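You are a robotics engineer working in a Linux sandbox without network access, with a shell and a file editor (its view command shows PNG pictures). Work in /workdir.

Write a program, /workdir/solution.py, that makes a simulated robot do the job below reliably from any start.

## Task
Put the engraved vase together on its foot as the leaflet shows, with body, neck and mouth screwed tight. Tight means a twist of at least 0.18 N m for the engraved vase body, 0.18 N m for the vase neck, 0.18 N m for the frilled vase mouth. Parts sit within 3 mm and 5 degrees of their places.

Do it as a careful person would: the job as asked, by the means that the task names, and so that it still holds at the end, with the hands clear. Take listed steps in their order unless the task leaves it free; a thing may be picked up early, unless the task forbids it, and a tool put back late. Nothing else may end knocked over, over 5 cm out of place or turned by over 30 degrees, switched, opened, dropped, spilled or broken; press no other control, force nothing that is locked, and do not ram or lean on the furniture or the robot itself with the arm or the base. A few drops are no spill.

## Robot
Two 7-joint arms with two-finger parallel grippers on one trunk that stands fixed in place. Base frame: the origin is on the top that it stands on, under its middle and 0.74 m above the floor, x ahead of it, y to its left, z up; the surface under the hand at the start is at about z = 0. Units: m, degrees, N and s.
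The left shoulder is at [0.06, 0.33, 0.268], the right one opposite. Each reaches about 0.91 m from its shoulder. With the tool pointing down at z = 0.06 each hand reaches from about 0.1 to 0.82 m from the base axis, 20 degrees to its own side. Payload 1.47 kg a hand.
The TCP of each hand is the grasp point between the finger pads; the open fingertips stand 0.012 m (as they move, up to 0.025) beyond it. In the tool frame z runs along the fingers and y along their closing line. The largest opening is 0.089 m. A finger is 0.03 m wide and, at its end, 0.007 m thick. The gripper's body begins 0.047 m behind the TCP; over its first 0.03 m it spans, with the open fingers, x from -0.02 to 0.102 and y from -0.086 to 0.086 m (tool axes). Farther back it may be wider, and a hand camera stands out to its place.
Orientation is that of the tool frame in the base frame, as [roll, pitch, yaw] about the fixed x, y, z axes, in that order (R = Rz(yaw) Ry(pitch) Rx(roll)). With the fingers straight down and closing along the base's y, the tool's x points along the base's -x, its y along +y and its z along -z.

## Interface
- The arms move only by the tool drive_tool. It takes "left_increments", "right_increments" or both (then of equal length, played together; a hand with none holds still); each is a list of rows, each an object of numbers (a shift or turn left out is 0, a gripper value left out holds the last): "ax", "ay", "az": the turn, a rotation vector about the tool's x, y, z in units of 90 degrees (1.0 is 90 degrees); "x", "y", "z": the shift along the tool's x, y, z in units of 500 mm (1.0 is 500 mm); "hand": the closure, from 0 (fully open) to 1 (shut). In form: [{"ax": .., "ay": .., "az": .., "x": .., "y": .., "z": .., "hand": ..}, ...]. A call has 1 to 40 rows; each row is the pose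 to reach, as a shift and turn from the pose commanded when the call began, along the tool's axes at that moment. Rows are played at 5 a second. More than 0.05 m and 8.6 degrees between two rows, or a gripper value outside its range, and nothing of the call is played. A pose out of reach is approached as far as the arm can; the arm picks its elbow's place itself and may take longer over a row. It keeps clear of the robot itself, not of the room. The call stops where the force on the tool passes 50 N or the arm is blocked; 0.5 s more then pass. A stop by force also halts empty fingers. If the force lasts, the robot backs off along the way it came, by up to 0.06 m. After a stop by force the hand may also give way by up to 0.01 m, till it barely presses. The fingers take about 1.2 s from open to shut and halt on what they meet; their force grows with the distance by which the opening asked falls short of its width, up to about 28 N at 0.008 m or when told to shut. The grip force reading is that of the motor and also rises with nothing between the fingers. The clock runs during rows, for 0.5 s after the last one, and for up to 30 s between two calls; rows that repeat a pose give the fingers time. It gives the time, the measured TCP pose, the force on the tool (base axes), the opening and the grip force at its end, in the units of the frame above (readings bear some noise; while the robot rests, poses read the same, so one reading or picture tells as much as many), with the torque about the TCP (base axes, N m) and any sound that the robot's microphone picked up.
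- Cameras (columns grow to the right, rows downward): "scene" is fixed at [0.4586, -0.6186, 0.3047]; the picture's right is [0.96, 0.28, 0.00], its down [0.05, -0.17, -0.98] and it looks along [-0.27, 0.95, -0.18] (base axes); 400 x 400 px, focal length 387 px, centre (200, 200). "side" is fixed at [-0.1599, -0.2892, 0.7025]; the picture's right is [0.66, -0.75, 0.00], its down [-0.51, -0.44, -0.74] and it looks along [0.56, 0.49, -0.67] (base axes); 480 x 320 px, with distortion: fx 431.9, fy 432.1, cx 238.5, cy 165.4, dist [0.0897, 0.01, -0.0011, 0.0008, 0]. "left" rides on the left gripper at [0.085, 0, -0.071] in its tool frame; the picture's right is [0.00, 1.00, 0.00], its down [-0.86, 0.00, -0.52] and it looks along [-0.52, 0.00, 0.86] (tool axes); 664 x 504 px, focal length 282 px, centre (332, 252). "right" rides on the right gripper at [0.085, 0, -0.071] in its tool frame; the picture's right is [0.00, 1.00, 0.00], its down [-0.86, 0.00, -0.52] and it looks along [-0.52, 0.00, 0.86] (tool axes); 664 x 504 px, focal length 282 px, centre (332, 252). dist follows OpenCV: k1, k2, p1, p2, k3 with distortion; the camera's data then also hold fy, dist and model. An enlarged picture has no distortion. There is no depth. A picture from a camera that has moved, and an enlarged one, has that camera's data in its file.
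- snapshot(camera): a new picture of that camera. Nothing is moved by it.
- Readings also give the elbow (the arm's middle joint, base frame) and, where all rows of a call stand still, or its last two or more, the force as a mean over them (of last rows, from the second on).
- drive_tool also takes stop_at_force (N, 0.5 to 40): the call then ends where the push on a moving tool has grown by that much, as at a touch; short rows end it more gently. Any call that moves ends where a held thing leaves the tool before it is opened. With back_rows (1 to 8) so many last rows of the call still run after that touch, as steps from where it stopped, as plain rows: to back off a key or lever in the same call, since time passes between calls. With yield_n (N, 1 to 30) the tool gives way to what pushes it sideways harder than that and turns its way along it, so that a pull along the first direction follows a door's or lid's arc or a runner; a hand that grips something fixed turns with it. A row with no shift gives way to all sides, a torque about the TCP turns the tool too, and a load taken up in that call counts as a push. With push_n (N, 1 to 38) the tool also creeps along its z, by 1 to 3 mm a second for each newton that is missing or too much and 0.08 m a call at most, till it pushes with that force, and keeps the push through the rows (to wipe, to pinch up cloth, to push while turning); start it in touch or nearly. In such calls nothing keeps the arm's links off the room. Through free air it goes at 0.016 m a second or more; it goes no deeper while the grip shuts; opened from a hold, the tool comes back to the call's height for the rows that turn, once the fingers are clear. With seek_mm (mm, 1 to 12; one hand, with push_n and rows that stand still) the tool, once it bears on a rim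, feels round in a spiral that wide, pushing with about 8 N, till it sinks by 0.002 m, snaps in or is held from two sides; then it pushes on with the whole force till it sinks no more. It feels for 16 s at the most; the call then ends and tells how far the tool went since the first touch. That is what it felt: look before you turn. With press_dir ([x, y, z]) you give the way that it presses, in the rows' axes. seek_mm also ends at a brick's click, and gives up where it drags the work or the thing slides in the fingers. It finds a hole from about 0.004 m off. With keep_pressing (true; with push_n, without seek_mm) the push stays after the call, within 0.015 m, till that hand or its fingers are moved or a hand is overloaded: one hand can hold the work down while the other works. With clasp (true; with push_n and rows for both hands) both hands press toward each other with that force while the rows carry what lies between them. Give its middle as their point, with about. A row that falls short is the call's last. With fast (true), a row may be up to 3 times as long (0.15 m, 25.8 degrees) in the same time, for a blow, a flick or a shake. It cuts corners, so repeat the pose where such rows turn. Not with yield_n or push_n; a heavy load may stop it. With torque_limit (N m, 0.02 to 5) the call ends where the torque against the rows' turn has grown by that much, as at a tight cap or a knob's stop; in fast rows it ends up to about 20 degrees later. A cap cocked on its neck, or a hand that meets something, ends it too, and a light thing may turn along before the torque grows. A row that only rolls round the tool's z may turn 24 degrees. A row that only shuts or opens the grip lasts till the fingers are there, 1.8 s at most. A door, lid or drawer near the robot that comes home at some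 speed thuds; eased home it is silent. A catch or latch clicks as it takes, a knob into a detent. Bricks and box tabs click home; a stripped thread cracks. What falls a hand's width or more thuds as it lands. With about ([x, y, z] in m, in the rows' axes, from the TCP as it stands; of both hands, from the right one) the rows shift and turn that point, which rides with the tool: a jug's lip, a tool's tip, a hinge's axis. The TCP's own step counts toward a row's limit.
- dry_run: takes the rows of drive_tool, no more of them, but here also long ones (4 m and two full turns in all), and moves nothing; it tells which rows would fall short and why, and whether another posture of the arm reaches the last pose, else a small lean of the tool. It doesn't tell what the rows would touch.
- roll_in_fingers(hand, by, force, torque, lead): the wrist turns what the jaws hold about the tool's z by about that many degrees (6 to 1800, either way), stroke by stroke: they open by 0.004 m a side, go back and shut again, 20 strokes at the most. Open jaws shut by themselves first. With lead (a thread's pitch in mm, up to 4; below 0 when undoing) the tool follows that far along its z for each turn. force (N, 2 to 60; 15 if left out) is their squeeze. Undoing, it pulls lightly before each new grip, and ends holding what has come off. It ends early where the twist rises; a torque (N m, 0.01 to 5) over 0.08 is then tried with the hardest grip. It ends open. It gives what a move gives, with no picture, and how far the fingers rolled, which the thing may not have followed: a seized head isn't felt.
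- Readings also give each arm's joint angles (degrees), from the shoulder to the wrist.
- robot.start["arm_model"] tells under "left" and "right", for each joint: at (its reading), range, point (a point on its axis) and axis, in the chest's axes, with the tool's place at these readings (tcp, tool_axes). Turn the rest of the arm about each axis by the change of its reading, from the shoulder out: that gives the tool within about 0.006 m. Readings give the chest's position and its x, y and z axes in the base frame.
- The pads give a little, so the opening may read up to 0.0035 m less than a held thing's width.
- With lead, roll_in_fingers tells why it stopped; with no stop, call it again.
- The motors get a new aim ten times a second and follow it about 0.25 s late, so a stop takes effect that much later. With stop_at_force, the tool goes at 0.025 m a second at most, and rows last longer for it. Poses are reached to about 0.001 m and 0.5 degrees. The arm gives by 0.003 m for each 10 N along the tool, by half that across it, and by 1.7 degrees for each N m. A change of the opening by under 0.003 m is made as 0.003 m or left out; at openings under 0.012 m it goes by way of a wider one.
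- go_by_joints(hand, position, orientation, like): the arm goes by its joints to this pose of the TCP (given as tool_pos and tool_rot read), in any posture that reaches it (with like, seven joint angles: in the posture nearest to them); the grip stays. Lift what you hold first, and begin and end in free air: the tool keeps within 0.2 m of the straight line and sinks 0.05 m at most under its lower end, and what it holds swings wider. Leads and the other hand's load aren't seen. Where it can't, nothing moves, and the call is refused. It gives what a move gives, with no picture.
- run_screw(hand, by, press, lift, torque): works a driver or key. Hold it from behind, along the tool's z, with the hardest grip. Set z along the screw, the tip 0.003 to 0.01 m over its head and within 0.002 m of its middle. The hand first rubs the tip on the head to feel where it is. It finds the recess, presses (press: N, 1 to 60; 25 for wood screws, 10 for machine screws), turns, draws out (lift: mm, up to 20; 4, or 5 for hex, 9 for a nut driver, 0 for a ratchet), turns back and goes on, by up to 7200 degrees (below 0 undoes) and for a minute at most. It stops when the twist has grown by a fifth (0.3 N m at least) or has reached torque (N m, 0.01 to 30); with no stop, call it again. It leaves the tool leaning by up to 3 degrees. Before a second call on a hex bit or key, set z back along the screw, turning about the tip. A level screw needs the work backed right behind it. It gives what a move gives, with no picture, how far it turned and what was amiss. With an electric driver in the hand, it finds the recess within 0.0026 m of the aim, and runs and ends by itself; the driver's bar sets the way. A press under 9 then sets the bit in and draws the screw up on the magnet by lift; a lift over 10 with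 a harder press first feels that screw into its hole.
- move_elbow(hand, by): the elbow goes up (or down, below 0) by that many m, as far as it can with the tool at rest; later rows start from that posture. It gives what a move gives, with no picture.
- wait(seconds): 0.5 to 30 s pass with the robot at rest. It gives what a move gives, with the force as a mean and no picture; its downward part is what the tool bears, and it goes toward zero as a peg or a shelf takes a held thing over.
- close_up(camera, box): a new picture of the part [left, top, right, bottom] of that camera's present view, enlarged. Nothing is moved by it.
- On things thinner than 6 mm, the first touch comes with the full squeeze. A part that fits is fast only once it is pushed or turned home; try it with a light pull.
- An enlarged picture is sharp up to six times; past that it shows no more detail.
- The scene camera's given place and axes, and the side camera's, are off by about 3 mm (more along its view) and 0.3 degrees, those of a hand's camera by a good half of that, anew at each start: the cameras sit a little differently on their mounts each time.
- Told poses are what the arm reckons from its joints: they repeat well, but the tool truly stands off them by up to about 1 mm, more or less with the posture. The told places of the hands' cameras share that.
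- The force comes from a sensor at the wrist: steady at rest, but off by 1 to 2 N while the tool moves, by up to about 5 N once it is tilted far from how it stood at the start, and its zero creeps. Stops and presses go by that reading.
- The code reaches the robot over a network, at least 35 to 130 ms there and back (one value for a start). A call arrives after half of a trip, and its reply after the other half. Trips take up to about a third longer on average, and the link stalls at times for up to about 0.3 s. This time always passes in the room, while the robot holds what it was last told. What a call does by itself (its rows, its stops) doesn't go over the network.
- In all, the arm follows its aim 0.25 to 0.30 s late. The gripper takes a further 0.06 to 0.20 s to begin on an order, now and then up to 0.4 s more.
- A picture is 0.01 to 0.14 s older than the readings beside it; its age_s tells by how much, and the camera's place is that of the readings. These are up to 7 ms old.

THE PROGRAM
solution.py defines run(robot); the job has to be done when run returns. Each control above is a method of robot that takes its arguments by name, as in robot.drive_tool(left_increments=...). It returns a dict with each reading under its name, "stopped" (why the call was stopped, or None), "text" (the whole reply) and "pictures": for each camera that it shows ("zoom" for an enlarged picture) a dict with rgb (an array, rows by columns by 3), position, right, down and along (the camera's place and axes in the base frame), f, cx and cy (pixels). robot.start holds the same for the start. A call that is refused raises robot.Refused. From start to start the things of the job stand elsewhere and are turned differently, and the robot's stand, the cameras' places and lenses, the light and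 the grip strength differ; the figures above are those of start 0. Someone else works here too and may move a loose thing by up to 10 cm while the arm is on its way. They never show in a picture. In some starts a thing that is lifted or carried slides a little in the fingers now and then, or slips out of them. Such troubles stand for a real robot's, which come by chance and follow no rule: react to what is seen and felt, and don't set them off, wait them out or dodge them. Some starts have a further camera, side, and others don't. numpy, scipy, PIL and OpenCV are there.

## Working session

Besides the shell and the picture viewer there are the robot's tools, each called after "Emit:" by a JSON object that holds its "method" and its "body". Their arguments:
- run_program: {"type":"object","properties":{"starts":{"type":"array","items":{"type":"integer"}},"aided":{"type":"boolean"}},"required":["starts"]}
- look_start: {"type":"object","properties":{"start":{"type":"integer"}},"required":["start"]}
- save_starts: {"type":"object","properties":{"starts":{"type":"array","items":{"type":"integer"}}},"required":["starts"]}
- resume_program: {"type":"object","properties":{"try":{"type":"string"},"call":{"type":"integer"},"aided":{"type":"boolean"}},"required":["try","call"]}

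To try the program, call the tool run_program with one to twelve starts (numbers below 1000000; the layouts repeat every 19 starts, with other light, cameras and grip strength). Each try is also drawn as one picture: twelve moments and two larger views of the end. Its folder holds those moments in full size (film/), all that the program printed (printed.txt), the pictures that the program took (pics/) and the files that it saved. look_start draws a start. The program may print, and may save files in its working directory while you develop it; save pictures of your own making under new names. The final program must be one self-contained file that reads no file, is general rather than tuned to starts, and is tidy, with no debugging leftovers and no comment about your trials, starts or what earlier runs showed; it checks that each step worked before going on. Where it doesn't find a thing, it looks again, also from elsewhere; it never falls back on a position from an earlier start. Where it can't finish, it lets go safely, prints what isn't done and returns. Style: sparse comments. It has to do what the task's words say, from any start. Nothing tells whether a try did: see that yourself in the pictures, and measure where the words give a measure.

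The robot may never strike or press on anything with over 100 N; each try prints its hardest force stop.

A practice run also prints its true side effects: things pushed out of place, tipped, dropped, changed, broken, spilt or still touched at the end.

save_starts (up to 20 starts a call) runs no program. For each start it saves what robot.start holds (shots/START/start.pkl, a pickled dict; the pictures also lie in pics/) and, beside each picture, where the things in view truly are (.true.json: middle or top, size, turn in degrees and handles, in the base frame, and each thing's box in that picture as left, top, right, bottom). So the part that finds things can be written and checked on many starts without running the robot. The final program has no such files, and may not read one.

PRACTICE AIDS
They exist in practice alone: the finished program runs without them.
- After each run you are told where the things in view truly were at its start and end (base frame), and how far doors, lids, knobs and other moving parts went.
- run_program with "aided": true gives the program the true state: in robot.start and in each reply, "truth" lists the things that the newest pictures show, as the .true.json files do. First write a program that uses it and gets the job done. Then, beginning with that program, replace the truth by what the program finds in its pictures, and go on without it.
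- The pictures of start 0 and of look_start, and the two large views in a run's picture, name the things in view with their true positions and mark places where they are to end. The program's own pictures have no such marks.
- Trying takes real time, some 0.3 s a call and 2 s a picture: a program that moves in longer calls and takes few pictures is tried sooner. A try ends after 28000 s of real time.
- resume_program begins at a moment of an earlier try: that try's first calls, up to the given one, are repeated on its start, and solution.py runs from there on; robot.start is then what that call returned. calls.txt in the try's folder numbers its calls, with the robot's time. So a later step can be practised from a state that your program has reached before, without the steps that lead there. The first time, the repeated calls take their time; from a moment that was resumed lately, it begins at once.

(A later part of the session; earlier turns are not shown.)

```bash
cd /workdir && cat src/e_view.py src/f_eye.py src/g_find.py
```

```text
# ---------------------------------------------------------------- pictures

class View:
    """A picture with its camera; for a hand's camera also the tool's pose and opening."""

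    def __init__(self, picture, tool=None, width=FULL, mount=np.zeros(6)):
        self.rgb = picture["rgb"]
        self.image = 255 * (self.rgb.astype(np.float32) / 255) ** 0.75
        self.size = np.array(self.rgb.shape[1::-1])
        self.f, self.centre = picture["f"], np.array([picture["cx"], picture["cy"]]) - 0.5
        axes = np.array([picture["right"], picture["down"], picture["along"]]).T
        self.told = np.array(picture["position"]), Rotation.from_matrix(axes).as_matrix()
        self.tool, self.width, self.own = tool, width, None
        self.remount(mount)

    def remount(self, mount):
        """Applies the measured shift and turn of the camera on its mount."""
        self.eye = self.told[0] + self.told[1] @ mount[:3]
        self.R = self.told[1] @ Rotation.from_rotvec(mount[3:]).as_matrix()

    def project(self, points):
        d = (points - self.eye) @ self.R
        return self.centre + self.f * d[..., :2] / np.maximum(d[..., 2:], 1e-3)

    def rays(self, pixels):
        d = (np.asarray(pixels, float) - self.centre) / self.f
        return unit(np.concatenate([d, np.ones_like(d[..., :1])], -1) @ self.R.T)

    def on_level(self, pixels, height):
        rays = self.rays(pixels)
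        return self.eye + rays * (height - self.eye[2]) / np.minimum(rays[..., 2:], -1e-3)

    def scale(self, point):
        """Pixels a metre at a point."""
        return self.f / max((point - self.eye) @ self.R[:, 2], 1e-3)

    def inside(self, pixels, border=2):
        return ((pixels >= border) & (pixels <= self.size - 1 - border)).all(-1)

    def sample(self, pixels):
        pixels = pixels.astype(np.float32)
        return cv2.remap(self.image, pixels[..., 0], pixels[..., 1], cv2.INTER_LINEAR, borderMode=cv2.BORDER_REPLICATE)

    def behind_hand(self, points, margin=0.0015):
        """Which points the camera's own gripper hides."""
        hidden = np.zeros(points.shape[:-1], bool)
        if self.tool is None:
            return hidden
        p, R = self.tool
        eye, ray = (self.eye - p) @ R, (points - self.eye) @ R + 1e-12
        half, tip = self.width / 2, fingertip(self.width)
        boxes = [((-0.03, -0.055, -0.2), (0.022, 0.055, -0.047))]
        for s in (-1, 1):
            boxes += [((-0.016, s * (half + 0.001), tip - 0.04), (0.016, s * (half + 0.008), tip)),
                      ((-0.009, s * (half + 0.001), tip - 0.055), (0.009, s * (half + 0.019), tip - 0.008)),
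                      ((-0.010, s * min(half, 0.008), -0.06), (0.010, s * (half + 0.045), tip - 0.052))]
        for a, b in boxes:
            near, far = (np.minimum(a, b) - margin - eye) / ray, (np.maximum(a, b) + margin - eye) / ray
            enter, leave = np.minimum(near, far).max(-1), np.maximum(near, far).min(-1)
            hidden |= (enter < leave) & (enter < 1) & (leave > 0)
        return hidden

    def gripper_mask(self, pixels):
        """Which pixels show the camera's own gripper."""
        grid = np.stack(np.meshgrid(*(np.arange(0, n + 4, 4) for n in self.size)), -1)
        if self.own is None:
            self.own = self.behind_hand(self.eye + self.rays(grid), 0.004)
        u, v = np.moveaxis(np.round(np.clip(pixels, 0, self.size - 1) / 4).astype(int), -1, 0)
        return self.own[v, u]


class Trace:
    """A part's edges as a view should show them at a pose, and where the picture has them."""

    def __init__(self, view, part, pose, screens=(), spacing=2.5):
        self.view, self.scale = view, view.scale(pose.at(part.height / 2))
        points, tangents, outline = part.edges(pose, view.eye, max(0.0008, spacing / self.scale))
        pixels = view.project(points)
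        keep = view.inside(pixels, 4) & ~view.behind_hand(points) & (points[:, 2] > -0.003)
        open_to_eye = ~part.hides(pose, points, view.eye)
        keep &= open_to_eye
        for other, its_pose in screens:
            keep[keep] = ~other.hides(its_pose, points[keep], view.eye)
        self.share = keep.sum() / max(open_to_eye.sum(), 1)
        if keep.any():
            self.scale = view.scale(points[keep].mean(0))
        self.points, self.pixels, self.outline = points[keep], pixels[keep], outline[keep]
        self.along = unit(view.project(self.points + 1e-4 * tangents[keep]) - self.pixels)
        self.normals = self.along[:, ::-1] * [1, -1]
        self.pose = pose

    def strengths(self, reach):
        """Sharp contrast across each edge point, for offsets of -reach to reach pixels."""
        offsets = np.arange(-reach - 4, reach + 4.5, 0.5)
        across = self.pixels[:, None] + offsets[:, None] * self.normals[:, None]
        spread = (-2, -1, 0, 1, 2) if self.scale > 2500 else (-1, 0, 1)
        colours = np.mean([self.view.sample(across + k * self.along[:, None]) for k in spread], 0)
        slope = np.linalg.norm(ndimage.gaussian_filter1d(colours, 1.6, axis=1, order=1), axis=-1) * 2
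        flank = np.minimum(slope[:, :-16], slope[:, 16:])
        return offsets[8:-8], np.maximum(slope[:, 8:-8] - 0.7 * flank, 0), slope[:, 8:-8]

    def snap(self, reach):
        """Finds the picture's edge next to each point, within reach (m)."""
        reach = int(np.clip(np.ceil(reach * self.scale), 2, 60))
        offsets, sharp, slope = self.strengths(reach)
        peak = np.zeros_like(sharp, bool)
        peak[:, 1:-1] = (slope[:, 1:-1] >= slope[:, :-2]) & (slope[:, 1:-1] > slope[:, 2:])
        merit = peak * sharp / (sharp + 8) * np.exp(-(offsets / reach) ** 2)
        rows, best = np.arange(len(merit)), np.clip(merit.argmax(1), 1, len(offsets) - 2)
        a, b, c = (slope[rows, best + k] for k in (-1, 0, 1))
        self.offsets = offsets[best] + 0.25 * np.clip((a - c) / np.minimum(a - 2 * b + c, -1e-6), -1, 1)
        contrast = sharp[rows, best] * peak[rows, best]
        self.weights = contrast ** 2 / (contrast ** 2 + 16)
        self.noise = np.hypot(0.35, 0.00008 * self.scale)
        return self

    def misses(self, pose):
        """How far the edges would lie from the picture's at another pose, in units of their noise."""
        points = pose.p + (self.points - self.pose.p) @ align(self.pose.axis, pose.axis).T
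        return (((self.view.project(points) - self.pixels) * self.normals).sum(1) - self.offsets) / self.noise

    def support(self):
        """The share of the edges that the picture bears out."""
        if len(self.points) < 8:
            return 0.0
        self.snap(0.001)
        agree = self.weights * np.exp(-(self.offsets / (2.5 * self.noise)) ** 2)
        return float(np.average(agree, weights=np.where(self.outline, 1.0, 0.4)))


def nudged(pose, change):
    return Pose(pose.p + change[:3], pose.axis + frame(pose.axis)[:, :2] @ change[3:5])


def descend(residuals, steps, rounds=3):
    """Gauss-Newton from zero. residuals(x) gives edge misses, their weights and prior terms."""
    x = np.zeros(len(steps))
    for _ in range(rounds):
        misses, weights, prior = residuals(x)
        spread = max(1.5, 2 * np.median(np.abs(misses[weights > 0.3]))) if (weights > 0.3).any() else 1.5
        w = np.r_[np.sqrt(weights / (1 + (misses / spread) ** 2) ** 2 / 8), np.ones(len(prior))]
        now = np.r_[misses, prior]
        J = np.column_stack([np.concatenate(residuals(x + d)[::2]) - now for d in np.diag(steps)]) * w[:, None]
        x -= steps * np.linalg.solve(J.T @ J + 1e-6 * np.eye(len(x)), J.T @ (w * now))
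    return x


class Sweep:
    """A view's edges by direction, at a scale (pixels a metre at a point), for sliding parts over."""

    def __init__(self, view, point, scale, reach):
        self.view, self.shrink = view, min(1.0, scale / view.scale(point))
        self.n = n = int(np.ceil(reach * view.scale(point) * self.shrink))
        small = cv2.resize(view.image, None, fx=self.shrink, fy=self.shrink, interpolation=cv2.INTER_AREA)
        small = cv2.GaussianBlur(small, (0, 0), 0.7)
        gx, gy = (cv2.Sobel(small, cv2.CV_32F, *d) / 8 for d in ((1, 0), (0, 1)))
        whole = (gx * gx + gy * gy).sum(2)
        maps = []
        for a, b, _ in map(heading, np.arange(16) * 11.25):
            across = ((a * gx + b * gy) ** 2).sum(2)
            edge = (np.maximum(5 * across - 4 * whole, 0) / (whole + 30)).astype(np.float32)
            maps.append(np.pad(edge - 0.6 * cv2.GaussianBlur(edge, (0, 0), 3), n + 1))
        self.windows = np.lib.stride_tricks.sliding_window_view(np.array(maps), (2 * n + 1,) * 2, (1, 2))

    def slide(self, part, pose, screens=()):
        """The pose, shifted across the line of sight or along the table, whose edges lie best on the picture's."""
        trace = Trace(self.view, part, pose, screens, 2.0 / self.shrink)
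        if len(trace.points) < 8:
            return pose, 0.0
        view, centre = self.view, trace.points.mean(0)
        u, v = (np.round((trace.pixels + 0.5) * self.shrink - 0.5).astype(int) + 1).T
        way = np.round(np.degrees(np.arctan2(*trace.normals.T[::-1])) / 11.25).astype(int) % 16
        weights = np.where(trace.outline, 1.0, 0.5)
        total = np.tensordot(weights / weights.sum(), self.windows[way, v, u], 1)
        shift = (np.array(np.unravel_index(total.argmax(), total.shape)[::-1]) - self.n) / self.shrink
        ray = view.rays(view.project(centre) + shift)
        normal = UP if ray[2] < -0.5 else ray
        moved = view.eye + ray * ((centre - view.eye) @ normal) / (ray @ normal)
        return Pose(pose.p + moved - centre, pose.axis), float(total.max())


def fit(views, part, pose, prior, reach=0.002, screens=()):
    """Lays a part's edges on the pictures. Gives its pose and the share of edges borne out."""
    screens = {view: screens.get(view, ()) if isinstance(screens, dict) else screens for view in views}
    for share in (1.0, 0.7, 0.5, 0.3, 0.2, 0.2):
        traces = [t for t in (Trace(v, part, pose, screens[v]) for v in views) if len(t.points) >= 8]
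        if not traces:
            return pose, 0.0
        weights = np.concatenate([t.snap(max(0.0005, reach * share)).weights for t in traces])

        def residuals(x):
            moved = nudged(pose, x)
            return np.concatenate([t.misses(moved) for t in traces]), weights, prior(moved)

        pose = nudged(pose, descend(residuals, np.array([1e-4] * 3 + [2e-3] * 2)))
    return pose, float(np.mean([Trace(v, part, pose, screens[v]).support() for v in views]))


def near(pose, shift, tilt):
    """A prior that keeps a fit near a pose: shift in m for each axis, tilt in degrees."""
    return lambda new: np.r_[(new.p - pose.p) / shift, (new.axis - pose.axis) / np.radians(tilt)]


def resting(part, tilt, pose):
    """A prior that keeps a part on the table at its tilt of rest."""
    def prior(new):
        lean = angle(new.axis, UP) - tilt
        return np.r_[(new.p - pose.p)[:2] / 0.006, (new.p[2] - part.rest_height(tilt)) / 0.0007, lean / 0.3,
                     (new.axis - pose.axis) / (0.1 if 10 < tilt < 170 else 0.004)]
    return prior


class Eye:
    """A hand's camera."""

    def __init__(self, arm):
        self.arm = arm
        view = View(arm.cell.robot.start["pictures"][arm.name])
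        self.f, self.centre, self.size = view.f, view.centre, view.size
        self.offset, self.axes = arm.R.T @ (view.eye - arm.p), arm.R.T @ view.R
        self.mount = np.zeros(6)
        self.calibrated = False

    def view(self, picture):
        view = View(picture, None, self.arm.width, self.mount)
        R = view.told[1] @ self.axes.T
        view.tool = view.told[0] - R @ self.offset, R
        return view

    def whole(self):
        return self.view(self.arm.cell.call("snapshot", camera=self.arm.name)["pictures"][self.arm.name])

    def close(self, points, margin):
        """An enlarged picture of the points and of margin (m) around them."""
        d = ((np.atleast_2d(points) - self.arm.p) @ self.arm.R - self.offset) @ self.axes - self.mount[:3]
        depth = np.maximum(d[:, 2:], 0.03)
        pixels, extra = self.centre + self.f * d[:, :2] / depth, self.f * margin / depth
        low, high = (pixels - extra).min(0), (pixels + extra).max(0)
        half = self.size / 2 * np.clip(((high - low) / self.size).max(), 1 / 6, 0.98)
        middle = np.clip((low + high) / 2, half, self.size - half)
        box = [int(round(v)) for v in (*(middle - half), *(middle + half))]
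        return self.view(self.arm.cell.call("close_up", camera=self.arm.name, box=box)["pictures"]["zoom"])

    def at(self, part, pose, margin=0.008):
        return self.close(part.rims(pose), margin)

    def calibrate(self, rounds, part, pose):
        """Finds the camera's true seat from rounds of pictures of a standing part; within a round only the wrist turned."""
        views = [view for group in rounds for view in group]
        owner = [i for i, group in enumerate(rounds) for _ in group]
        rough = [Sweep(view, pose.p, 1800, 0.008).slide(part, pose)[0] for view in views]
        seen = [fit([view], part, guess, near(guess, 0.003, 0.2)) for view, guess in zip(views, rough)]
        if min(score for _, score in seen) < 0.35:
            return False
        traces = [Trace(view, part, found).snap(0.0005) for view, (found, _) in zip(views, seen)]
        weights = np.concatenate([trace.weights for trace in traces])

        def residuals(x):
            places = pose.p * [1, 1, 0] + x[6:].reshape(-1, 3)
            for view in views:
                view.remount(x[:6])
            misses = [trace.misses(Pose(places[i])) for trace, i in zip(traces, owner)]
            prior = np.r_[x[:3] / 0.002, x[3:6] / 0.003, places[:, 2] / 0.0005, np.diff(places, axis=0).ravel() / 0.0003]
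            return np.concatenate(misses), weights, prior

        x = descend(residuals, np.r_[[1e-4] * 3, [5e-4] * 3, [1e-4] * 3 * len(rounds)], 8)
        misses = residuals(x)[0]
        self.calibrated = bool(np.median(np.abs(misses[weights > 0.5])) < 2 and length(x[:3]) < 0.008)
        if self.calibrated:
            self.mount = x[:6]
        return self.calibrated


# ---------------------------------------------------------------- finding things

def find_leaflet(views):
    """The leaflet's front edge, where the table turns bright along a line of the leaflet's width."""
    best = 0.0, None
    xs, ys = np.arange(0.38, 0.68, 0.002), np.arange(-0.6, 0.9, 0.005)
    span = int(2 * LEAFLET_HALF / 0.005)
    for yaw in np.arange(-20, 20.1, 1.0):
        back, across = heading(yaw), heading(yaw + 90)
        points = xs[:, None, None] * back + ys[:, None] * across
        total, count = np.zeros((2, len(xs), len(ys)))
        for view in views:
            pixels = [view.project(points + d * back) for d in (-0.012, -0.003, 0.003)]
            far, table, paper = (view.sample(p).mean(-1) + 5 for p in pixels)
            seen = view.inside(pixels[0]) & view.inside(pixels[2]) & ~view.gripper_mask(pixels[2])
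            total += seen * (np.clip((paper - np.maximum(table, far)) / table, 0, 0.12) - 0.05)
            count += seen
        score = ndimage.uniform_filter1d(total / np.maximum(count, 1), span, axis=1, mode="constant") / 0.07
        i, j = np.unravel_index(score.argmax(), score.shape)
        if score[i, j] > best[0]:
            best = score[i, j], (points[i, j] - 0.003 * back, back, LEAFLET_HALF + 0.012)
    return best


def free_table(view, cell):
    """Mask of the pixels that show the table's working area."""
    pixels = np.stack(np.meshgrid(*(np.arange(1.5, n, 4) for n in view.size)), -1)
    rays, spots = view.rays(pixels), view.on_level(pixels, 0)
    free = ((spots[..., :2] > AREA[0]) & (spots[..., :2] < AREA[1])).all(-1) & ~view.gripper_mask(pixels)
    for height in np.arange(0, 0.28, 0.02):
        free &= cell.room.leaflet_distance(view.on_level(pixels, height)) > 0.01
    balls = [(np.array(a) + t * (np.array(b) - a), r) for a, b, r in Room.STAND for t in np.linspace(0, 1, 12)]
    for arm in cell.arms.values():
        centres, radii = arm.chain.balls(arm.q, arm.tool_balls())
        balls += [ball for ball in zip(centres[0], radii) if length(ball[0] - view.eye) > 0.25]
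        balls += [(arm.base + z * UP, 0.056) for z in np.arange(0.02, 0.26, 0.02)]
        free &= np.linalg.norm(spots - arm.base, axis=-1) > 0.07
    for centre, radius in balls:
        free &= rays @ unit(centre - view.eye) < np.sqrt(max(0, 1 - (radius / length(centre - view.eye)) ** 2))
    return cv2.resize(free.astype(np.uint8), tuple(view.size), interpolation=cv2.INTER_NEAREST) > 0


def blobs(view, free):
    """The outlines, as pixels, of the patches of sharp edges on the free table."""
    smooth = cv2.GaussianBlur(view.image, (0, 0), 0.8)
    slope = np.sqrt(sum((cv2.Sobel(smooth, cv2.CV_32F, *d) ** 2).sum(2) for d in ((1, 0), (0, 1)))) / 8
    edges = (slope > max(6.0, 4 * np.median(slope[free]))) & free
    patches = cv2.morphologyEx(edges.astype(np.uint8), cv2.MORPH_CLOSE, np.ones((5, 5), np.uint8))
    found = []
    for contour in cv2.findContours(patches, cv2.RETR_EXTERNAL, cv2.CHAIN_APPROX_SIMPLE)[0]:
        hull = cv2.convexHull(contour)[:, 0]
        sides = cv2.minAreaRect(view.on_level(hull, 0.01)[:, :2].astype(np.float32))[1]
        if min(sides) > 0.022 and max(sides) < 0.3:
            found.append(hull.astype(float))
    return found


def brassy(view, part, pose):
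    """The share of a part's picture that is of a warmer colour than its surroundings."""
    hull = silhouette(view, part, pose).astype(np.int32)
    inside = cv2.fillConvexPoly(np.zeros(view.rgb.shape[:2], np.uint8), hull, 1) > 0
    smooth = cv2.blur(view.image, (5, 5))
    warmth = (smooth[..., 0] - smooth[..., 2]) / (smooth[..., 0] + smooth[..., 2] + 60)
    return float(np.mean(warmth[inside] > np.median(warmth[~inside]) + 0.12)) if inside.any() and not inside.all() else 0.0


def settle(view, part, tilt, pose, reach, screens=()):
    """Fits a resting part to a close picture, from a pose that is within reach (m) of the true one."""
    centre, yaw = pose.at(part.height / 2), bearing(pose.axis)
    sweep = Sweep(view, centre, 1800, reach)
    swings = np.linspace(-1, 1, 9) * np.degrees(0.012 / part.height) if 10 < tilt < 170 else [0]
    pose = max((sweep.slide(part, part.at_rest(centre, tilt, yaw + swing), screens) for swing in swings),
               key=lambda found: found[1])[0]
    return fit([view], part, pose, resting(part, tilt, pose), 0.0015, screens)


def recognise(view, outline, parts):
    """How each of the parts would lie within an outline on the table: (score, part, pose)."""
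    (x, y), size, _ = cv2.minAreaRect(outline[:, :2].astype(np.float32))
    spot = np.array([x, y, 0.01])
    sweep = Sweep(view, spot, 1000, max(0.012, max(size) / 2 - 0.008))
    found = []
    for part in parts:
        for tilt in RESTS[part]:
            lying = 10 < tilt < 170
            if max(size) < 0.75 * max(2 * part.radius, lying * part.height):
                continue
            yaws = range(0, 360, 3 if part is BODY else 10) if lying else [0]
            tries = sorted((sweep.slide(part, part.at_rest(spot, tilt, yaw)) for yaw in yaws), key=lambda t: -t[1])
            for pose in [tries[0][0]] + [pose for pose, _ in tries if pose.axis @ tries[0][0].axis < 0.7][:1]:
                pose, score = settle(view, part, tilt, sweep.slide(part, pose)[0], 0.005)
                score *= min(1, Trace(view, part, pose).share / 0.7) * (0.75 if tilt > 170 else 1)
                if BRASS.get(part) == (brassy(view, part, pose) < 0.06):
                    score *= 0.5
                found.append((score, part, pose))
    return found


def silhouette(view, part, pose):
    return cv2.convexHull(view.project(part.rims(pose)).astype(np.float32))


def share_within(inner, outer):
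    return cv2.intersectConvexConvex(inner, outer)[0] / max(cv2.contourArea(inner), 1.0)


def scan(arm, view, wanted):
    """The poses of those wanted parts that are seen in a view of the table."""
    room = arm.cell.room
    found, guesses = {}, []
    for outline in blobs(view, free_table(view, arm.cell)):
        hull = outline.astype(np.float32)
        there = [(part, silhouette(view, part, pose)) for part, pose in room.poses.items()]
        there = [(part, shape) for part, shape in there if share_within(shape, hull) > 0.3]
        fixed = [part for part, _ in there if part not in wanted]
        if fixed and sum(share_within(hull, shape) for part, shape in there if part in fixed) > 0.45:
            continue
        if len(there) == 1 and share_within(there[0][1], hull) > 0.85 and share_within(hull, there[0][1]) > 0.5:
            found[there[0][0]] = room.poses[there[0][0]]
            continue
        guesses.append(view.on_level(outline, 0.01))
    missing = [part for part in wanted if part not in found]
    guesses = [guess for outline in guesses if missing
               for guess in recognise(arm.eye.close(outline, 0.012), outline, missing)]
    for score, part, pose in sorted(guesses, key=lambda guess: -guess[0]):
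        taken = [*found.items(), *((other, at) for other, at in room.poses.items() if other not in wanted)]
        core, shape = part.balls(pose)[:, :3], silhouette(view, part, pose)
        if score > 0.36 and part not in found and all(
                other.distance(core, at).min() > 0 and share_within(shape, silhouette(view, other, at)) < 0.4
                for other, at in taken):
            found[part] = part.at_rest(pose.at(part.height / 2), part.rest_tilt(pose), bearing(pose.axis))
    return {part: pose for part, pose in found.items() if part in wanted}


VIEWPOINTS = [("left", (0.34, 0.10, 0.44), 180, -8), ("left", (0.34, 0.38, 0.44), 180, -8),
              ("right", (0.34, -0.15, 0.44), 180, -8), ("left", (0.36, 0.16, 0.36), 180, 12),
              ("left", (0.30, 0.52, 0.36), -120, 10), ("left", (0.36, 0.25, 0.40), -90, -10),
              ("right", (0.36, -0.10, 0.40), 90, -10), ("right", (0.36, -0.10, 0.36), 150, 12)]


def survey(cell, wanted, needed):
    """Finds the wanted parts anew, from one viewpoint after another until the needed ones are seen."""
    found = {}
    for name, p, yaw, tilt in VIEWPOINTS:
        arm = cell.arms[name]
        try:
            arm.take_up(arm.plan([(np.array(p), downward(yaw, tilt), 0)]))
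        except Trouble:
            continue
        view = arm.eye.whole()
        if len(cell.overviews) < 3:
            cell.overviews.append(view)
            score, leaflet = find_leaflet(cell.overviews)
            if score > 0.25:
                cell.room.leaflet = leaflet
        found.update(scan(arm, view, [part for part in wanted if part not in found]))
        cell.room.poses.update(found)
        if all(part in found for part in needed):
            break
    return found
```

```bash
cd /workdir && cat src/h_hand.py
```

```text
# ---------------------------------------------------------------- taking and putting down

HOVER = 0.07
# The leans to a part's axis at which it is taken, by its tilt of rest.
LEANS = {**{(part, 0): (15, 30) for part in PARTS}, (BODY, 0): (45, 65), (BODY, 84.7): (45, 51, 64, 72),
         (NECK, 99.9): (45, 50, 55, 60), (MOUTH, 66.9): (25, 40, 55)}


class Grip:
    """A way to hold a part: its pose in the tool frame, and its width between the pads."""

    def __init__(self, part, pose, width, cost=0.0):
        self.part, self.pose, self.width, self.cost = part, pose, width, cost
        self.opening = min(FULL, max(width + 0.022, 2 * part.radius + 0.012))

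    @classmethod
    def from_above(cls, part, cost=0.0):
        height, width = TOP_GRIP[part]
        return cls(part, Pose((0, 0, height + fingertip(width)), -UP), width, cost)

    @classmethod
    def from_below(cls, part):
        height, width = BOTTOM_GRIP[part]
        return cls(part, Pose((0, 0, fingertip(width) - height), UP), width)

    @classmethod
    def slanted(cls, part, pose, lean, side, to_stand=True):
        """The surest hold, at a lean to the part's axis, that keeps the fingers off the table."""
        axis = np.array([side * np.sin(np.radians(lean)), 0, -np.cos(np.radians(lean))])
        heights, deepest = HOLDS[part]
        best = None
        for height in heights:
            width = 2 * part.radius_at(height)
            stands = [(height, np.radians(-lean))] * to_stand
            if pose.axis[2] < 0.9:
                stands.append((pose.at(height)[2], np.radians(angle(pose.axis, UP) - lean)))
            for aside in np.linspace(-0.01, 0.01, 11):
                depth = min(deepest, *((z - 0.002 - 0.015 * abs(np.sin(t)) + aside * np.sin(t)) / np.cos(t) for z, t in stands))
                merit = min(depth, 0.015 - abs(aside)) - 0.01 * abs(aside)
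                grip = cls(part, Pose((side * aside, 0, fingertip(width) - depth) - height * axis, axis), width)
                palm = np.array([ball for ball in hand_balls(width) if ball[2] < -0.035])
                if (best is None or merit > best[0]) and (part.distance(palm[:, :3], grip.pose) - palm[:, 3]).min() > 0.005:
                    best = merit, grip
        if best is None or best[0] < 0.001:
            return None
        blocks_view = part is BODY and side > 0
        best[1].cost = 0.01 * lean + 150 * max(0, min(deepest, 0.006) - best[0]) + 0.4 * blocks_view
        return best[1]

    def tool(self, pose, roll):
        """The tool's pose for the part's, rolled about the part's axis."""
        R = frame(pose.axis, UP if abs(pose.axis[2]) < 0.9 else heading(0)) @ turn(UP, roll)
        R = R @ frame(self.pose.axis, -UP if abs(self.pose.axis[2]) < 0.99 else heading(0)).T
        return pose.p - R @ self.pose.p, R


def takes(arm, pose, grips):
    """The ways to take a resting part with the grips: (cost, (grip, roll), posture), best first."""
    ways = []
    for grip in grips:
        rolls = range(-180, 180, 20) if abs(pose.axis[2]) > 0.9 else [0]
        targets = [(*grip.tool(pose, roll), grip.cost) for roll in rolls]
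        ways += [(cost, (grip, rolls[i]), q)
                 for cost, i, q in arm.plan(targets, HOVER, hand_balls(grip.opening), [grip.part])]
    return sorted(ways, key=lambda way: way[0])


def by_cost(ways_of):
    """The arms with their ways, the one with the cheapest way first."""
    return sorted(ways_of.items(), key=lambda item: item[1][0][0] if item[1] else np.inf)


def overhead(arm, spot, low, high, width=FULL, skip=(), least=0.003):
    """The ways to point down over a spot, free to roll and to sink from high to low."""
    out = bearing(spot - arm.base)
    targets = [(spot * [1, 1, 0] + low * UP, downward(out + aside), 0) for aside in (0, -60, 60)]
    return arm.plan(targets, high - low, rolled_balls(width), skip, least)


def calibrate(arm):
    """Measures how the hand's camera sits, by rolling the wrist over a standing part."""
    room = arm.cell.room
    for part in (REEDED, WIDE, SMALL, room.vase, SHOULDER):
        if arm.eye.calibrated:
            return
        pose = room.poses.get(part)
        ways = pose and overhead(arm, pose.p, part.height + 0.05, part.height + 0.15)
        if not ways:
            continue
        arm.jaws(FULL)
        arm.take_up(ways)
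        pose = look_at(arm, part)
        rounds = []
        for height, rolls in ((0.15, (-110, 0, 110)), (0.05, (110, 0, -110))):
            arm.line(pose.at(part.height + height))
            rounds.append([])
            for roll in rolls:
                arm.wind(roll)
                rounds[-1].append(arm.eye.at(part, pose, 0.012))
        arm.line(pose.at(part.height + 0.12))
        arm.eye.calibrate(rounds, part, pose)
    if not arm.eye.calibrated:
        raise Trouble(f"the {arm.name} camera's seat could not be measured")


def look_at(arm, part):
    """The pose of a loose part, from a close picture."""
    room = arm.cell.room
    pose = room.poses[part]
    tilt, view = part.rest_tilt(pose), arm.eye.at(part, pose, 0.012)
    screens = [(other, at) for other, at in room.poses.items() if other is not part and length(at.p - pose.p) < 0.25]
    if part.aloft(pose):
        pose, score = fit([view], part, pose, near(pose, 0.001, 2), 0.002, screens)
    else:
        pose, score = settle(view, part, tilt, pose, 0.012, screens)
        pose = part.at_rest(pose.at(part.height / 2), tilt, bearing(pose.axis))
    if score < 0.3:
        raise (VaseGone if part is room.vase else Trouble)(f"the {part.name} is not where it was")
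    return pose


def look_in_hand(arm):
    """Measures how the held part sits in the fingers: about as it did, or slid and swung."""
    part = arm.held
    view = arm.eye.at(part, arm.in_hand.out_of(arm.p, arm.R), 0.012)
    guess = arm.in_hand.out_of(*view.tool)
    z = view.tool[1][:, 2]
    steady = near(guess, 0.003, 0.3)
    pose, score = fit([view], part, guess, lambda new: np.r_[steady(new), (new.p - guess.p) @ z / 0.0002], 0.003)
    starts = [guess, Sweep(view, guess.p, 1800, 0.01).slide(part, guess)[0]]
    if score < 0.8:
        starts += [Pose(guess.p - drop * UP, guess.axis) for drop in np.arange(-0.002, 0.0121, 0.002)]
    if score < 0.4:
        pads = view.tool[0] + 0.01 * z
        swings = [turn(view.tool[1][:, 1], degrees) for degrees in (-6, 6, -12, 12, -20, 20)]
        starts += [Pose(pads + swing @ (guess.p - pads), swing @ guess.axis) for swing in swings]
    slid = max((fit([view], part, start, near(start, 0.004, 5), 0.003) for start in starts), key=lambda result: result[1])
    if slid[1] > 1.1 * score:
        pose, score = fit([view], part, slid[0], near(slid[0], 0.004, 5), 0.0015)
    if score < 0.25:
        raise Trouble(f"the {part.name} does not sit in the fingers as it should")
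    arm.in_hand = pose.into(*view.tool)


def push(arm, goal, force, step=0.001):
    """Goes straight to goal, unless something holds against that with about this force. Tells whether it did."""
    for _ in range(6):
        before = arm.p
        if not arm.line(goal, step=step, stop_at_force=force)["stopped"]:
            return False
        if length(arm.p - before) < 0.0015:
            break
    return True


def pick(arm, part, ways):
    """Takes a part up by one of the ways. Tells whether the arm could get there."""
    room = arm.cell.room
    arm.jaws(ways[0][1][0].opening)
    try:
        grip, roll = arm.take_up(ways)
    except NoWay:
        return False
    for _ in range(3):
        before, room.poses[part] = room.poses[part], look_at(arm, part)
        p, R = grip.tool(room.poses[part], roll)
        if length(room.poses[part].p - before.p) < 0.002:
            break
        arm.line(p - HOVER * R[:, 2], R)
    arm.way_out = grip.opening, HOVER
    arm.line(p - 0.05 * R[:, 2], R, width=grip.opening)
    push(arm, p, 5, 0.004)
    if length(arm.p - p) > 0.003:
        raise Trouble(f"the fingers met something on their way to the {part.name}")
    if not -0.006 < arm.jaws(grip.width - 0.012) - grip.width < 0.008:
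        raise Trouble(f"the fingers missed the {part.name}")
    arm.held, arm.in_hand, arm.held_width = part, room.poses.pop(part).into(arm.p, arm.R), arm.width
    arm.line(arm.p + 0.02 * UP)
    arm.line(arm.p - 0.04 * arm.R[:, 2])
    look_in_hand(arm)
    arm.way_out = None
    return True


def tool_for(arm, pose):
    """The nearest tool pose that brings the held part to a pose."""
    R = align(arm.R @ arm.in_hand.axis, pose.axis) @ arm.R
    return pose.p - R @ arm.in_hand.p, R


def free_spots(cell, part, start, arms):
    """Clear places on the table, handy for the arms and not far from start: (place, cost), best first."""
    room = cell.room
    grid = np.array([(x, y, 0.0) for x in np.arange(0.12, 0.5, 0.015) for y in np.arange(-0.36, 0.58, 0.015)])
    gap = np.min([room.distance(grid + height * UP, [part]) for height in (0.004, 0.02, 0.1)], 0) - part.radius
    cost = 30 * np.maximum(0, 0.08 - gap) + np.linalg.norm(grid - start * [1, 1, 0], axis=1) + 100 * (gap < 0.02)
    if part is not room.vase and room.vase in room.poses:
        cost += 15 * np.maximum(0, 0.18 - np.linalg.norm(grid - room.poses[room.vase].p, axis=1))
    for arm in cell.arms.values():
        cost += 15 * np.maximum(0, 0.24 - np.linalg.norm(grid - arm.base, axis=1))
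    for group in arms:
        cost += 15 * np.min([np.maximum(0, abs(np.linalg.norm(grid - arm.base, axis=1) - 0.44) - 0.1) for arm in group], 0)
    spots = []
    for i in np.argsort(cost):
        if cost[i] < 100 and len(spots) < 8 and all(length(grid[i] - spot) > 0.06 for spot, _ in spots):
            spots.append((grid[i], cost[i]))
    return spots


def landings(arm, grip, rests):
    """The ways to bring a part, held with a grip, to one of the rests (pose, roll, cost)."""
    targets = [(*grip.tool(pose, roll), cost) for pose, roll, cost in rests]
    tool = np.vstack([hand_balls(grip.opening), grip.part.balls(grip.pose)])
    return [(cost, rests[i][0], q) for cost, i, q in arm.plan(targets, HOVER, tool, [grip.part])]


def standing(spots):
    return [(Pose(spot), roll, cost) for spot, cost in spots for roll in range(0, 360, 30)]


def put_down(arm, rests):
    part = arm.held
    grip = Grip(part, arm.in_hand, arm.held_width)
    pose = arm.take_up(landings(arm, grip, rests))
    look_in_hand(arm)
    p, R = tool_for(arm, pose)
    arm.way_out = grip.opening, HOVER + 0.01
    arm.line(p + 0.03 * UP, R)
    push(arm, p + 0.005 * UP, 4, 0.003)
    push(arm, p - 0.004 * UP, 3, 0.0006)
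    if arm.p[2] > p[2] + 0.003:
        look_in_hand(arm)
        if part.aloft(arm.in_hand.out_of(arm.p, arm.R)):
            raise Trouble(f"something is in the way where the {part.name} is to stand")
    arm.cell.room.poses[part], arm.held = pose, None
    arm.back_out()


def slanted_grips(part, pose):
    leans = LEANS.get((part, part.rest_tilt(pose)), ())
    return [grip for lean in leans for side in (1, -1) if (grip := Grip.slanted(part, pose, lean, side))]


def handy_rests(cell, part, tilt, spots):
    """Poses on the spots from which a lying part is easily stood up: (pose, cost)."""
    rests = [(part.at_rest(spot, tilt, yaw), cost) for spot, cost in spots for yaw in range(0, 360, 30)]
    costs = {}
    for grip in slanted_grips(part, rests[0][0])[:2]:
        targets = [(*grip.tool(pose, 0), cost) for pose, cost in rests]
        for arm in cell.arms.values():
            for cost, i, _ in arm.plan(targets, HOVER, hand_balls(grip.opening), [part], 0.01):
                costs[i] = min(cost, costs.get(i, cost))
    return [(rests[i][0], costs[i]) for i in sorted(costs, key=costs.get)[:30]]


def carry(cell, part, grips, rests):
    """Moves a part to one of the rests, which depend on the grip's roll. Tells whether a hand could."""
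    pose = cell.room.poses[part]
    options = [(ways, arm) for grip in grips for arm in cell.arms.values() if (ways := takes(arm, pose, [grip]))]
    for ways, arm in sorted(options, key=lambda option: option[0][0][0]):
        grip, roll = ways[0][1]
        if landings(arm, grip, rests(roll)) and pick(arm, part, ways):
            put_down(arm, rests(roll))
            return True
    return False


def hand_over(giver):
    """Passes a part that is held from below to the other hand, which takes it from above."""
    part, taker = giver.held, giver.other
    held, grip = Grip(part, giver.in_hand, giver.held_width), Grip.from_above(part)

    def crosswise(pose, roll, beside):
        targets = [(*grip.tool(pose, roll + quarter), 0) for quarter in (90, -90)]
        ways = taker.plan(targets, HOVER + 0.03, hand_balls(grip.opening), least=-0.02, beside=beside)
        return [(cost, targets[i][:2], q) for cost, i, q in ways]

    meetings = [(Pose((x, 0, 0.17), taker.base - giver.base - dip * UP), roll)
                for x in (0.28, 0.36) for dip in (0, 0.3) for roll in range(0, 360, 45)]
    ways = giver.plan([(*held.tool(*meeting), 0) for meeting in meetings])
    roll = meetings[giver.take_up([way for way in ways[:20] if crosswise(*meetings[way[1]], way[2])])][1]
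    look_in_hand(giver)
    pose = giver.in_hand.out_of(giver.p, giver.R)
    taker.jaws(grip.opening)
    p, R = taker.take_up(crosswise(pose, roll, giver.q), alone=False)
    taker.way_out = grip.opening, HOVER + 0.03
    push(taker, p, 4, 0.004)
    if length(taker.p - p) > 0.003 or not -0.006 < taker.jaws(grip.width - 0.012) - grip.width < 0.008:
        raise Trouble(f"the {part.name} could not be handed over")
    taker.held, taker.in_hand, taker.held_width = part, pose.into(taker.p, taker.R), taker.width
    giver.held, giver.way_out = None, (held.opening, HOVER)
    giver.back_out()
    taker.back_out()
    look_in_hand(taker)


def shift(cell, part, spots):
    """Stands a part upright on one of the spots; a part that lies awkwardly is only laid down better."""
    pose = cell.room.poses[part]
    tilt = part.rest_tilt(pose)
    if tilt > 170:
        for arm, ways in by_cost({arm: takes(arm, pose, [Grip.from_below(part)]) for arm in cell.arms.values()}):
            if ways and pick(arm, part, ways):
                hand_over(arm)
                return put_down(arm.other, standing(free_spots(cell, part, arm.other.p, [[arm.other]])))
    if carry(cell, part, slanted_grips(part, pose) + [Grip.from_above(part)] * (tilt == 0), lambda _: standing(spots)):
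        return
    if 10 < tilt < 170 and spots:
        rests = handy_rests(cell, part, tilt, spots)
        grips = [Grip.slanted(part, pose, tilt + aslant, side, False) for aslant in (0, -25, 25) for side in (1, -1)]
        if carry(cell, part, [grip for grip in grips if grip], lambda roll: [(at, roll, cost) for at, cost in rests]):
            return
    raise Trouble(f"no hand can take the {part.name} as it lies")


def fetch(cell, part, arms):
    """Has one of the arms, each given with a cost, take a part from above. Gives that arm."""
    for _ in range(4):
        pose = cell.room.poses[part]
        if part.rest_tilt(pose) == 0:
            options = {arm: takes(arm, pose, [Grip.from_above(part, cost)]) for arm, cost in arms.items()}
            for arm, ways in by_cost(options):
                if ways and pick(arm, part, ways):
                    return arm
        shift(cell, part, free_spots(cell, part, pose.at(part.height / 2), [arms]))
    raise Trouble(f"no place was found to take the {part.name} from")
```

```bash
cd /workdir && cat src/i_build.py
```

```text
# ---------------------------------------------------------------- putting together

# The twist aimed at (N m) and the least that is accepted. The mouth's twist also passes through the neck's thread.
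TIGHT, ENOUGH = 0.30, {BODY: 0.24, NECK: 0.18, MOUTH: 0.24}
STROKE = 130  # degrees of wrist roll to either side
# For tightening: the TCP's height over the part's underside, the part's width, and the push (N).
# The body is pushed by the palm on its rod, so that the table holds the foot; the neck on its flare.
FIRM_GRIP = {BODY: (0.111, 0.0574, 35), NECK: (0.0295, 0.031, 14), MOUTH: (0.045, 0.0584, 0)}


def over_vase(arm, spot, part, least=0.003):
    """The ways to wait over the vase, from where a part can be lowered onto its seat."""
    grip = Grip.from_above(part)
    low, high = (height + grip.pose.p[2] for height in (SEAT[part], TIP[part] + 0.05))
    return overhead(arm, spot, low, high, grip.opening, [arm.cell.room.vase, part], least)


def side_hold(spot, yaw, dip):
    R = frame(turn(heading(yaw + 90), dip) @ heading(yaw), UP)
    return spot + 0.098 * UP - 0.01 * R[:, 2], R


def side_holds(arm, spot, beside, skip, least=0.003):
    """The ways to hold the vase's body from the side, while the other arm is in the posture beside."""
    choices = [(yaw, dip) for yaw in range(0, 360, 15) for dip in (2, 10)]
    targets = [(*side_hold(spot, yaw, dip), dip / 20) for yaw, dip in choices]
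    return [(cost, choices[i], q) for cost, i, q in arm.plan(targets, HOVER + 0.02, hand_balls(FULL), skip, least, beside)]


def team(cell, spot, part, skip, least=0.003):
    """The arm best placed to screw a part, its ways, and those of the other arm to hold the body; or None."""
    teams = []
    for arm in cell.arms.values():
        for way in over_vase(arm, spot, part, least)[:1]:
            holds = side_holds(arm.other, spot, way[2], skip, least)
            if holds:
                teams.append((way[0] + holds[0][0], arm, [way], holds))
    return min(teams, key=lambda entry: entry[0])[1:] if teams else None


def good_site(cell, spot):
    gone = [part for part in PARTS if part not in (SMALL, MOUTH)]
    return (all(any(over_vase(arm, spot, part, least) for arm in cell.arms.values())
                for part, least in ((WIDE, 0.005), (BODY, 0.02))) and team(cell, spot, NECK, gone, 0.02))


def site_foot(cell):
    """Leaves the foot where both arms can work at it."""
    spot = cell.room.poses[FOOT].p
    if not good_site(cell, spot):
        spots = free_spots(cell, FOOT, spot, [[arm] for arm in cell.arms.values()])
        shift(cell, FOOT, [entry for entry in spots if good_site(cell, entry[0])])


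def two_views(arm, points):
    """Close pictures of points below the hand, from two sides. Ends with the wrist wound back."""
    views = []
    for roll in (-STROKE + 110, -STROKE):
        arm.wind(roll)
        views.append(arm.eye.close(points, 0.012))
    return views


def look_down(arm, shape, pose, height_error):
    """Measures an upright shape below the hand."""
    rims = shape.rims(pose)
    views = two_views(arm, rims[rims[:, 2] > pose.p[2] + shape.height - 0.06])
    screens = {view: [(arm.held, arm.in_hand.out_of(*view.tool))] for view in views if arm.held}
    slides = [Sweep(view, pose.at(shape.height), 1800, 0.014).slide(shape, pose, screens.get(view, ())) for view in views]
    guesses = [found for found, _ in slides] + [Pose(np.mean([found.p for found, _ in slides], 0))]
    error = np.array([0.005, 0.005, height_error])
    return max((fit(views, shape, guess, near(guess, error, 0.2), 0.002, screens) for guess in guesses),
               key=lambda result: result[1])


def find_vase(arm):
    room = arm.cell.room
    pose, score = look_down(arm, room.vase, room.poses[room.vase], 0.001)
    if score < 0.3:
        raise VaseGone("the vase is not where it was")
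    room.poses[room.vase] = room.vase.at_rest(pose.at(room.vase.height))
    return room.poses[room.vase]


def check_on_vase(arm, part, proud):
    """Sees that a part is on the vase, no more than proud (m) over its seat. Gives its pose."""
    room = arm.cell.room
    pose, score = look_down(arm, part, Pose(room.poses[room.vase].at(SEAT[part] + proud / 4)), 0.004)
    if score < 0.25 or not -0.004 < pose.p[2] - SEAT[part] < proud:
        raise VaseGone(f"the {part.name} is not on its seat")
    room.poses[room.vase] = room.vase.at_rest(pose.at(part.height / 2))
    return pose


def find_askew(arm, part):
    """The pose of a part that has come to hang on the stud's tip, or None."""
    room = arm.cell.room
    tip = room.poses[room.vase].at(TIP[part])
    guesses = [Pose(tip - 0.00007 * tilt * UP, turn(heading(yaw), tilt) @ UP)
               for tilt in range(10, 71, 10) for yaw in range(0, 360, 15)]
    views = two_views(arm, np.concatenate([part.rims(guess) for guess in guesses]))
    sweeps = [Sweep(view, tip, 1200, 0.005) for view in views]
    guesses.sort(key=lambda guess: -sum(sweep.slide(part, guess)[1] for sweep in sweeps))
    below = [(BUILT[BEFORE[part]], room.poses[room.vase])]
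    pose, score = max((fit(views, part, guess, near(guess, 0.004, 8), 0.003, below) for guess in guesses[:10]),
                      key=lambda result: result[1])
    loose = angle(pose.axis, UP) > 10 or pose.p[2] > tip[2] - 0.003
    return pose if score > 0.33 and loose else None


def lower_on_stud(arm):
    """Slips the held part over the stud, till it rests on its seat or on the thread."""
    part = arm.held

    def entered():
        return TIP[part] - arm.in_hand.out_of(arm.p, arm.R).p[2] > 0.0035

    for attempt in range(4):
        vase = find_vase(arm)
        look_in_hand(arm)
        waiting = arm.p
        p, R = tool_for(arm, Pose(vase.at(TIP[part])))
        arm.way_out = Grip.from_above(part).opening, 0.06
        for height in (0.012, 0.006, 0.004, 0.003, 0.002):
            arm.line(p + height * UP, R)
            if height < 0.005 and length((arm.p - p)[:2]) < 0.0005:
                break
        lowest = p[2] - (TIP[part] - SEAT[part] + 0.008)
        push(arm, np.r_[p[:2], lowest], 4)
        if not entered():
            look_in_hand(arm)
        if not entered() and attempt > 1:
            arm.drive(arm.rows((0, 0, 0)) * 3, push_n=3, seek_mm=3)
            push(arm, np.r_[arm.p[:2], lowest], 4)
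        if entered():
            return
        arm.line(arm.p + 0.008 * UP, step=0.001)
        arm.line(np.r_[arm.p[:2], waiting[2]])
        arm.way_out = None
    raise Trouble(f"the {part.name} does not go onto the stud")


def start_thread(arm, part):
    """Gives a part that was just set on its thread a first turn about its own axis."""
    axis, middle = -arm.in_hand.axis, arm.in_hand.p - arm.in_hand.axis * arm.in_hand.p[2] / arm.in_hand.axis[2]
    arm.drive(arm.rows((0, 0, 0), 2 * STROKE * axis, swing=8.3), push_n=4, about=middle.tolist())
    arm.cell.turn_left -= 2 * STROKE


def put_on(cell, part):
    room = cell.room
    proud = 0.006 if part in PITCH else 0.0025
    if part is WIDE and room.vase is FOOT:
        site_foot(cell)
    ways = {arm: over_vase(arm, room.poses[room.vase].p, part) for arm in cell.arms.values()}
    if room.vase is BUILT[part]:
        arm = by_cost(ways)[0][0]
        hover(arm, ways[arm])
        try:
            check_on_vase(arm, part, proud)
            room.poses.pop(part, None)
            return
        except VaseGone:
            pose = room.poses.get(part) or find_askew(arm, part)
            if pose is None:
                raise
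            room.poses[part] = pose
            if part.aloft(pose):
                room.built_up_to(BEFORE[part])
    if part not in room.poses:
        raise Trouble(f"the {part.name} has not been found")
    cell.turn_left = THREAD
    arm = fetch(cell, part, {arm: found[0][0] for arm, found in ways.items() if found})
    room.built_up_to(BEFORE[part])
    arm.take_up(ways[arm])
    lower_on_stud(arm)
    arm.held = None
    room.built_up_to(part)
    arm.way_out = arm.way_out[0], room.vase.height + 0.045 - arm.p[2]
    if part in PITCH:
        start_thread(arm, part)
    arm.back_out()
    check_on_vase(arm, part, proud)


def hover(arm, ways):
    arm.jaws(FULL)
    arm.take_up(ways)


def hold_body(arm, ways):
    """Holds the vase's body from the side."""
    room = arm.cell.room
    vase = room.vase
    arm.jaws(FULL)
    choice = arm.take_up(ways, alone=False)
    pose = room.poses[vase]
    view = arm.eye.at(vase, pose)
    guess = Sweep(view, pose.at(0.1), 1800, 0.008).slide(vase, pose)[0]
    pose, score = fit([view], vase, guess, near(pose, 0.003, 0.2), 0.002)
    if score < 0.33:
        raise VaseGone("the vase is not where it was")
    p, R = side_hold(pose.at(0.1) * [1, 1, 0], *choice)
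    arm.way_out = FULL, HOVER + 0.02
    arm.line(p - 0.06 * R[:, 2], R)
    push(arm, p, 5, 0.005)
    if length(arm.p - p) > 0.003 or not 0.045 < arm.jaws(0.035) < 0.06:
        raise Trouble("the hand did not get hold of the vase's body")


def lean(arm, lift, felt, p, z):
    """A small step up or down under a load, which also takes the tool back to the place p and the direction z."""
    aside = (p - arm.p + 0.0002 * felt) * [1, 1, 0]
    arm.line(arm.p + aside + lift * UP, align(arm.R[:, 2], z) @ arm.R)


def bear_down(arm, force, unloaded):
    """Presses straight down on the vase."""
    p, z = arm.p, arm.R[:, 2]
    for _ in range(20):
        felt = np.array(arm.read("force")) - unloaded
        if felt[2] > force - 2:
            break
        lean(arm, -min(0.0003 * (force - felt[2]), 0.002), felt, p, z)


def ease_off(arm, unloaded):
    """Takes the push off the vase and lets go of it. Gives the place where it was held."""
    p, z = arm.p, arm.R[:, 2]
    for _ in range(12):
        felt = np.array(arm.read("force")) - unloaded
        if felt[2] < 4:
            break
        lean(arm, min(0.0003 * felt[2], 0.003), felt, p, z)
    arm.jaws(arm.way_out[0])
    arm.line(arm.p + 0.004 * UP)
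    return p


def take_hold(arm, part, pose, reach, width, roll=-STROKE):
    """Grips a part on the vase with the wrist wound to roll. Gives the force and the twist felt before."""
    arm.wind(roll)
    p = pose.at(reach)
    arm.line(np.r_[p[:2], arm.p[2]], align(arm.R[:, 2], -UP) @ arm.R, width=width + 0.018)
    arm.way_out = width + 0.018, arm.cell.room.vase.height + 0.045 - p[2]
    push(arm, p, 5, 0.004)
    unloaded = np.array(arm.read("force")), arm.read("wrist_torque")[2]
    if length(arm.p - p) > 0.004 or not -0.006 < arm.jaws(width - 0.012) - width < 0.008:
        raise Trouble(f"the fingers missed the {part.name}")
    return unloaded


def steady(arm):
    """Whether the wrist's torque is free of the chatter that lets the foot creep round."""
    torques = [arm.cell.call("wait", seconds=0.5 + 0.037 * i)[f"{arm.name}_wrist_torque"] for i in range(4)]
    return np.std(torques, axis=0).max() < 0.05


def draw_tight(arm, lead, unloaded):
    """Turns on in small steps till the twist is there, grows no more or the wrist is at its end. Gives the twist."""
    twists, best = [0.0], 0.0
    while best < TIGHT and arm.wound < STROKE and sum(twist > 0.13 for twist in twists) < 14:
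        degrees = 2.0 if twists[-1] > TIGHT else 3.0 if twists[-1] > 0.1 else 6.0
        arm.roll(degrees, 3, lead * degrees)
        twists.append(arm.read("wrist_torque")[2] - unloaded)
        best = max(best, min(twists[-2:]))
    return best


def screw_home(arm, part, pose):
    """Runs a part down its thread, tightens it, and gives the twist reached."""
    cell, grip, lead = arm.cell, Grip.from_above(part), PITCH[part] / 360
    reach, width, force = FIRM_GRIP[part]

    def move_on(degrees, p):
        cell.turn_left -= degrees
        return Pose(np.r_[p[:2], max(pose.p[2] - lead * degrees, SEAT[part] - 0.001)])

    spare = -30 if part is BODY else 50
    while cell.turn_left > spare + 5:
        unloaded = take_hold(arm, part, pose, grip.pose.p[2] - 0.003, grip.width)
        degrees = min(cell.turn_left - spare, 2 * STROKE)
        if part is BODY:
            arm.roll(degrees, 15, push_n=6)
        elif arm.roll(degrees, 15, lead * degrees, torque_limit=0.12)["stopped"]:
            cell.turn_left = 0
        pose = move_on(degrees, ease_off(arm, unloaded[0]))
    best = 0.0
    for roll in (-STROKE, -40, -100, 20, -70, -10):
        unloaded = take_hold(arm, part, pose, reach, width, roll)
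        bear_down(arm, force, unloaded[0])
        twist = draw_tight(arm, lead, unloaded[1]) if steady(arm) else 0.0
        pose = move_on(arm.wound - roll, ease_off(arm, unloaded[0]))
        if twist >= TIGHT or min(twist, best) >= ENOUGH[part]:
            return max(best, twist)
        best = max(best, twist)
    return best


def tighten(cell, part):
    room = cell.room
    spot = room.poses[room.vase].p
    if part is BODY:
        arm, ways = by_cost({arm: over_vase(arm, spot, part) for arm in cell.arms.values()})[0]
        hover(arm, ways)
    else:
        chosen = team(cell, spot, part, [room.vase])
        if not chosen:
            raise Trouble("the arms can't both get at the vase")
        arm, ways, holds = chosen
        hover(arm, ways)
        check_on_vase(arm, part, 0.006)
        hold_body(arm.other, holds)
    twist = screw_home(arm, part, check_on_vase(arm, part, 0.006))
    arm.back_out()
    arm.other.back_out()
    if twist < ENOUGH[part]:
        raise Trouble(f"the {part.name} took a twist of only {twist:.2f} N m")
    check_on_vase(arm, part, 0.0025)


# ---------------------------------------------------------------- the job

def look_round(cell, _):
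    wanted = [part for part in PARTS if part not in cell.room.poses]
    if wanted:
        survey(cell, wanted, wanted)
    if FOOT not in cell.room.poses:
        raise VaseGone("the vase foot was not found")
    for arm in cell.arms.values():
        calibrate(arm)


def lay_aside(arm):
    """Frees a hand that still holds a part."""
    part = arm.held
    try:
        put_down(arm, standing(free_spots(arm.cell, part, arm.p, [[arm]])))
    except Trouble:
        arm.back_out()
        if arm.held:
            spot = free_spots(arm.cell, part, arm.p, [[arm]])[0][0]
            pose = arm.in_hand.out_of(arm.p, arm.R)
            arm.line(arm.p + (spot - pose.at(part.height / 2)) * [1, 1, 0])
            push(arm, arm.p - (part.rims(pose)[:, 2].min() + 0.01) * UP, 4, 0.003)
            arm.cell.room.poses[part], arm.held = part.at_rest(spot), None
            arm.way_out = FULL, HOVER
    arm.back_out()


def let_go(cell):
    for arm in sorted(cell.arms.values(), key=lambda arm: arm.R[2, 2]):
        arm.back_out()
        if arm.held:
            lay_aside(arm)


def recover(cell, part, step, trouble):
    """Frees the hands and finds out where things are now."""
    room = cell.room
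    let_go(cell)
    loose = PARTS[PARTS.index(part) + (step is not put_on):]
    gone = isinstance(trouble, VaseGone)
    needed = [room.vase] * gone + [part] * (step is put_on and (gone or room.vase is not BUILT[part]))
    if step is look_round:
        needed = loose
    found = survey(cell, loose + [room.vase] * (gone or room.vase is FOOT), needed)
    if step is put_on and part in needed and part not in found:
        room.poses.pop(part, None)
        room.built_up_to(part)


def persist(cell, step, part):
    """Tries a step again and again; gives what kept it from working, or None."""
    troubles = []
    while len(troubles) < 16 and sum(isinstance(trouble, VaseGone) for trouble in troubles) < 5:
        cell.whim = min(0.25 * len(troubles), 1.5)
        try:
            if troubles:
                recover(cell, part, step, troubles[-1])
            step(cell, part)
            return None
        except (Trouble, ArithmeticError, LookupError, ValueError, cv2.error) as error:
            troubles.append(error)
            print(f"Trouble: {error}")
    return troubles[-1]


def run(robot):
    cell = Cell(robot)
    steps = [(look_round, FOOT, "find the parts")]
    for part in PARTS[1:]:
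        steps.append((put_on, part, f"put on the {part.name}"))
        if part in PITCH:
            steps.append((tighten, part, f"screw the {part.name} tight"))
    while steps and not persist(cell, *steps[0][:2]):
        steps.pop(0)
    try:
        let_go(cell)
        for arm in cell.arms.values():
            arm.retire()
    except Trouble as trouble:
        print(f"Trouble: {trouble}")
    print("Not done: " + "; ".join(text for _, _, text in steps) if steps else "The vase is together and tight.")
```

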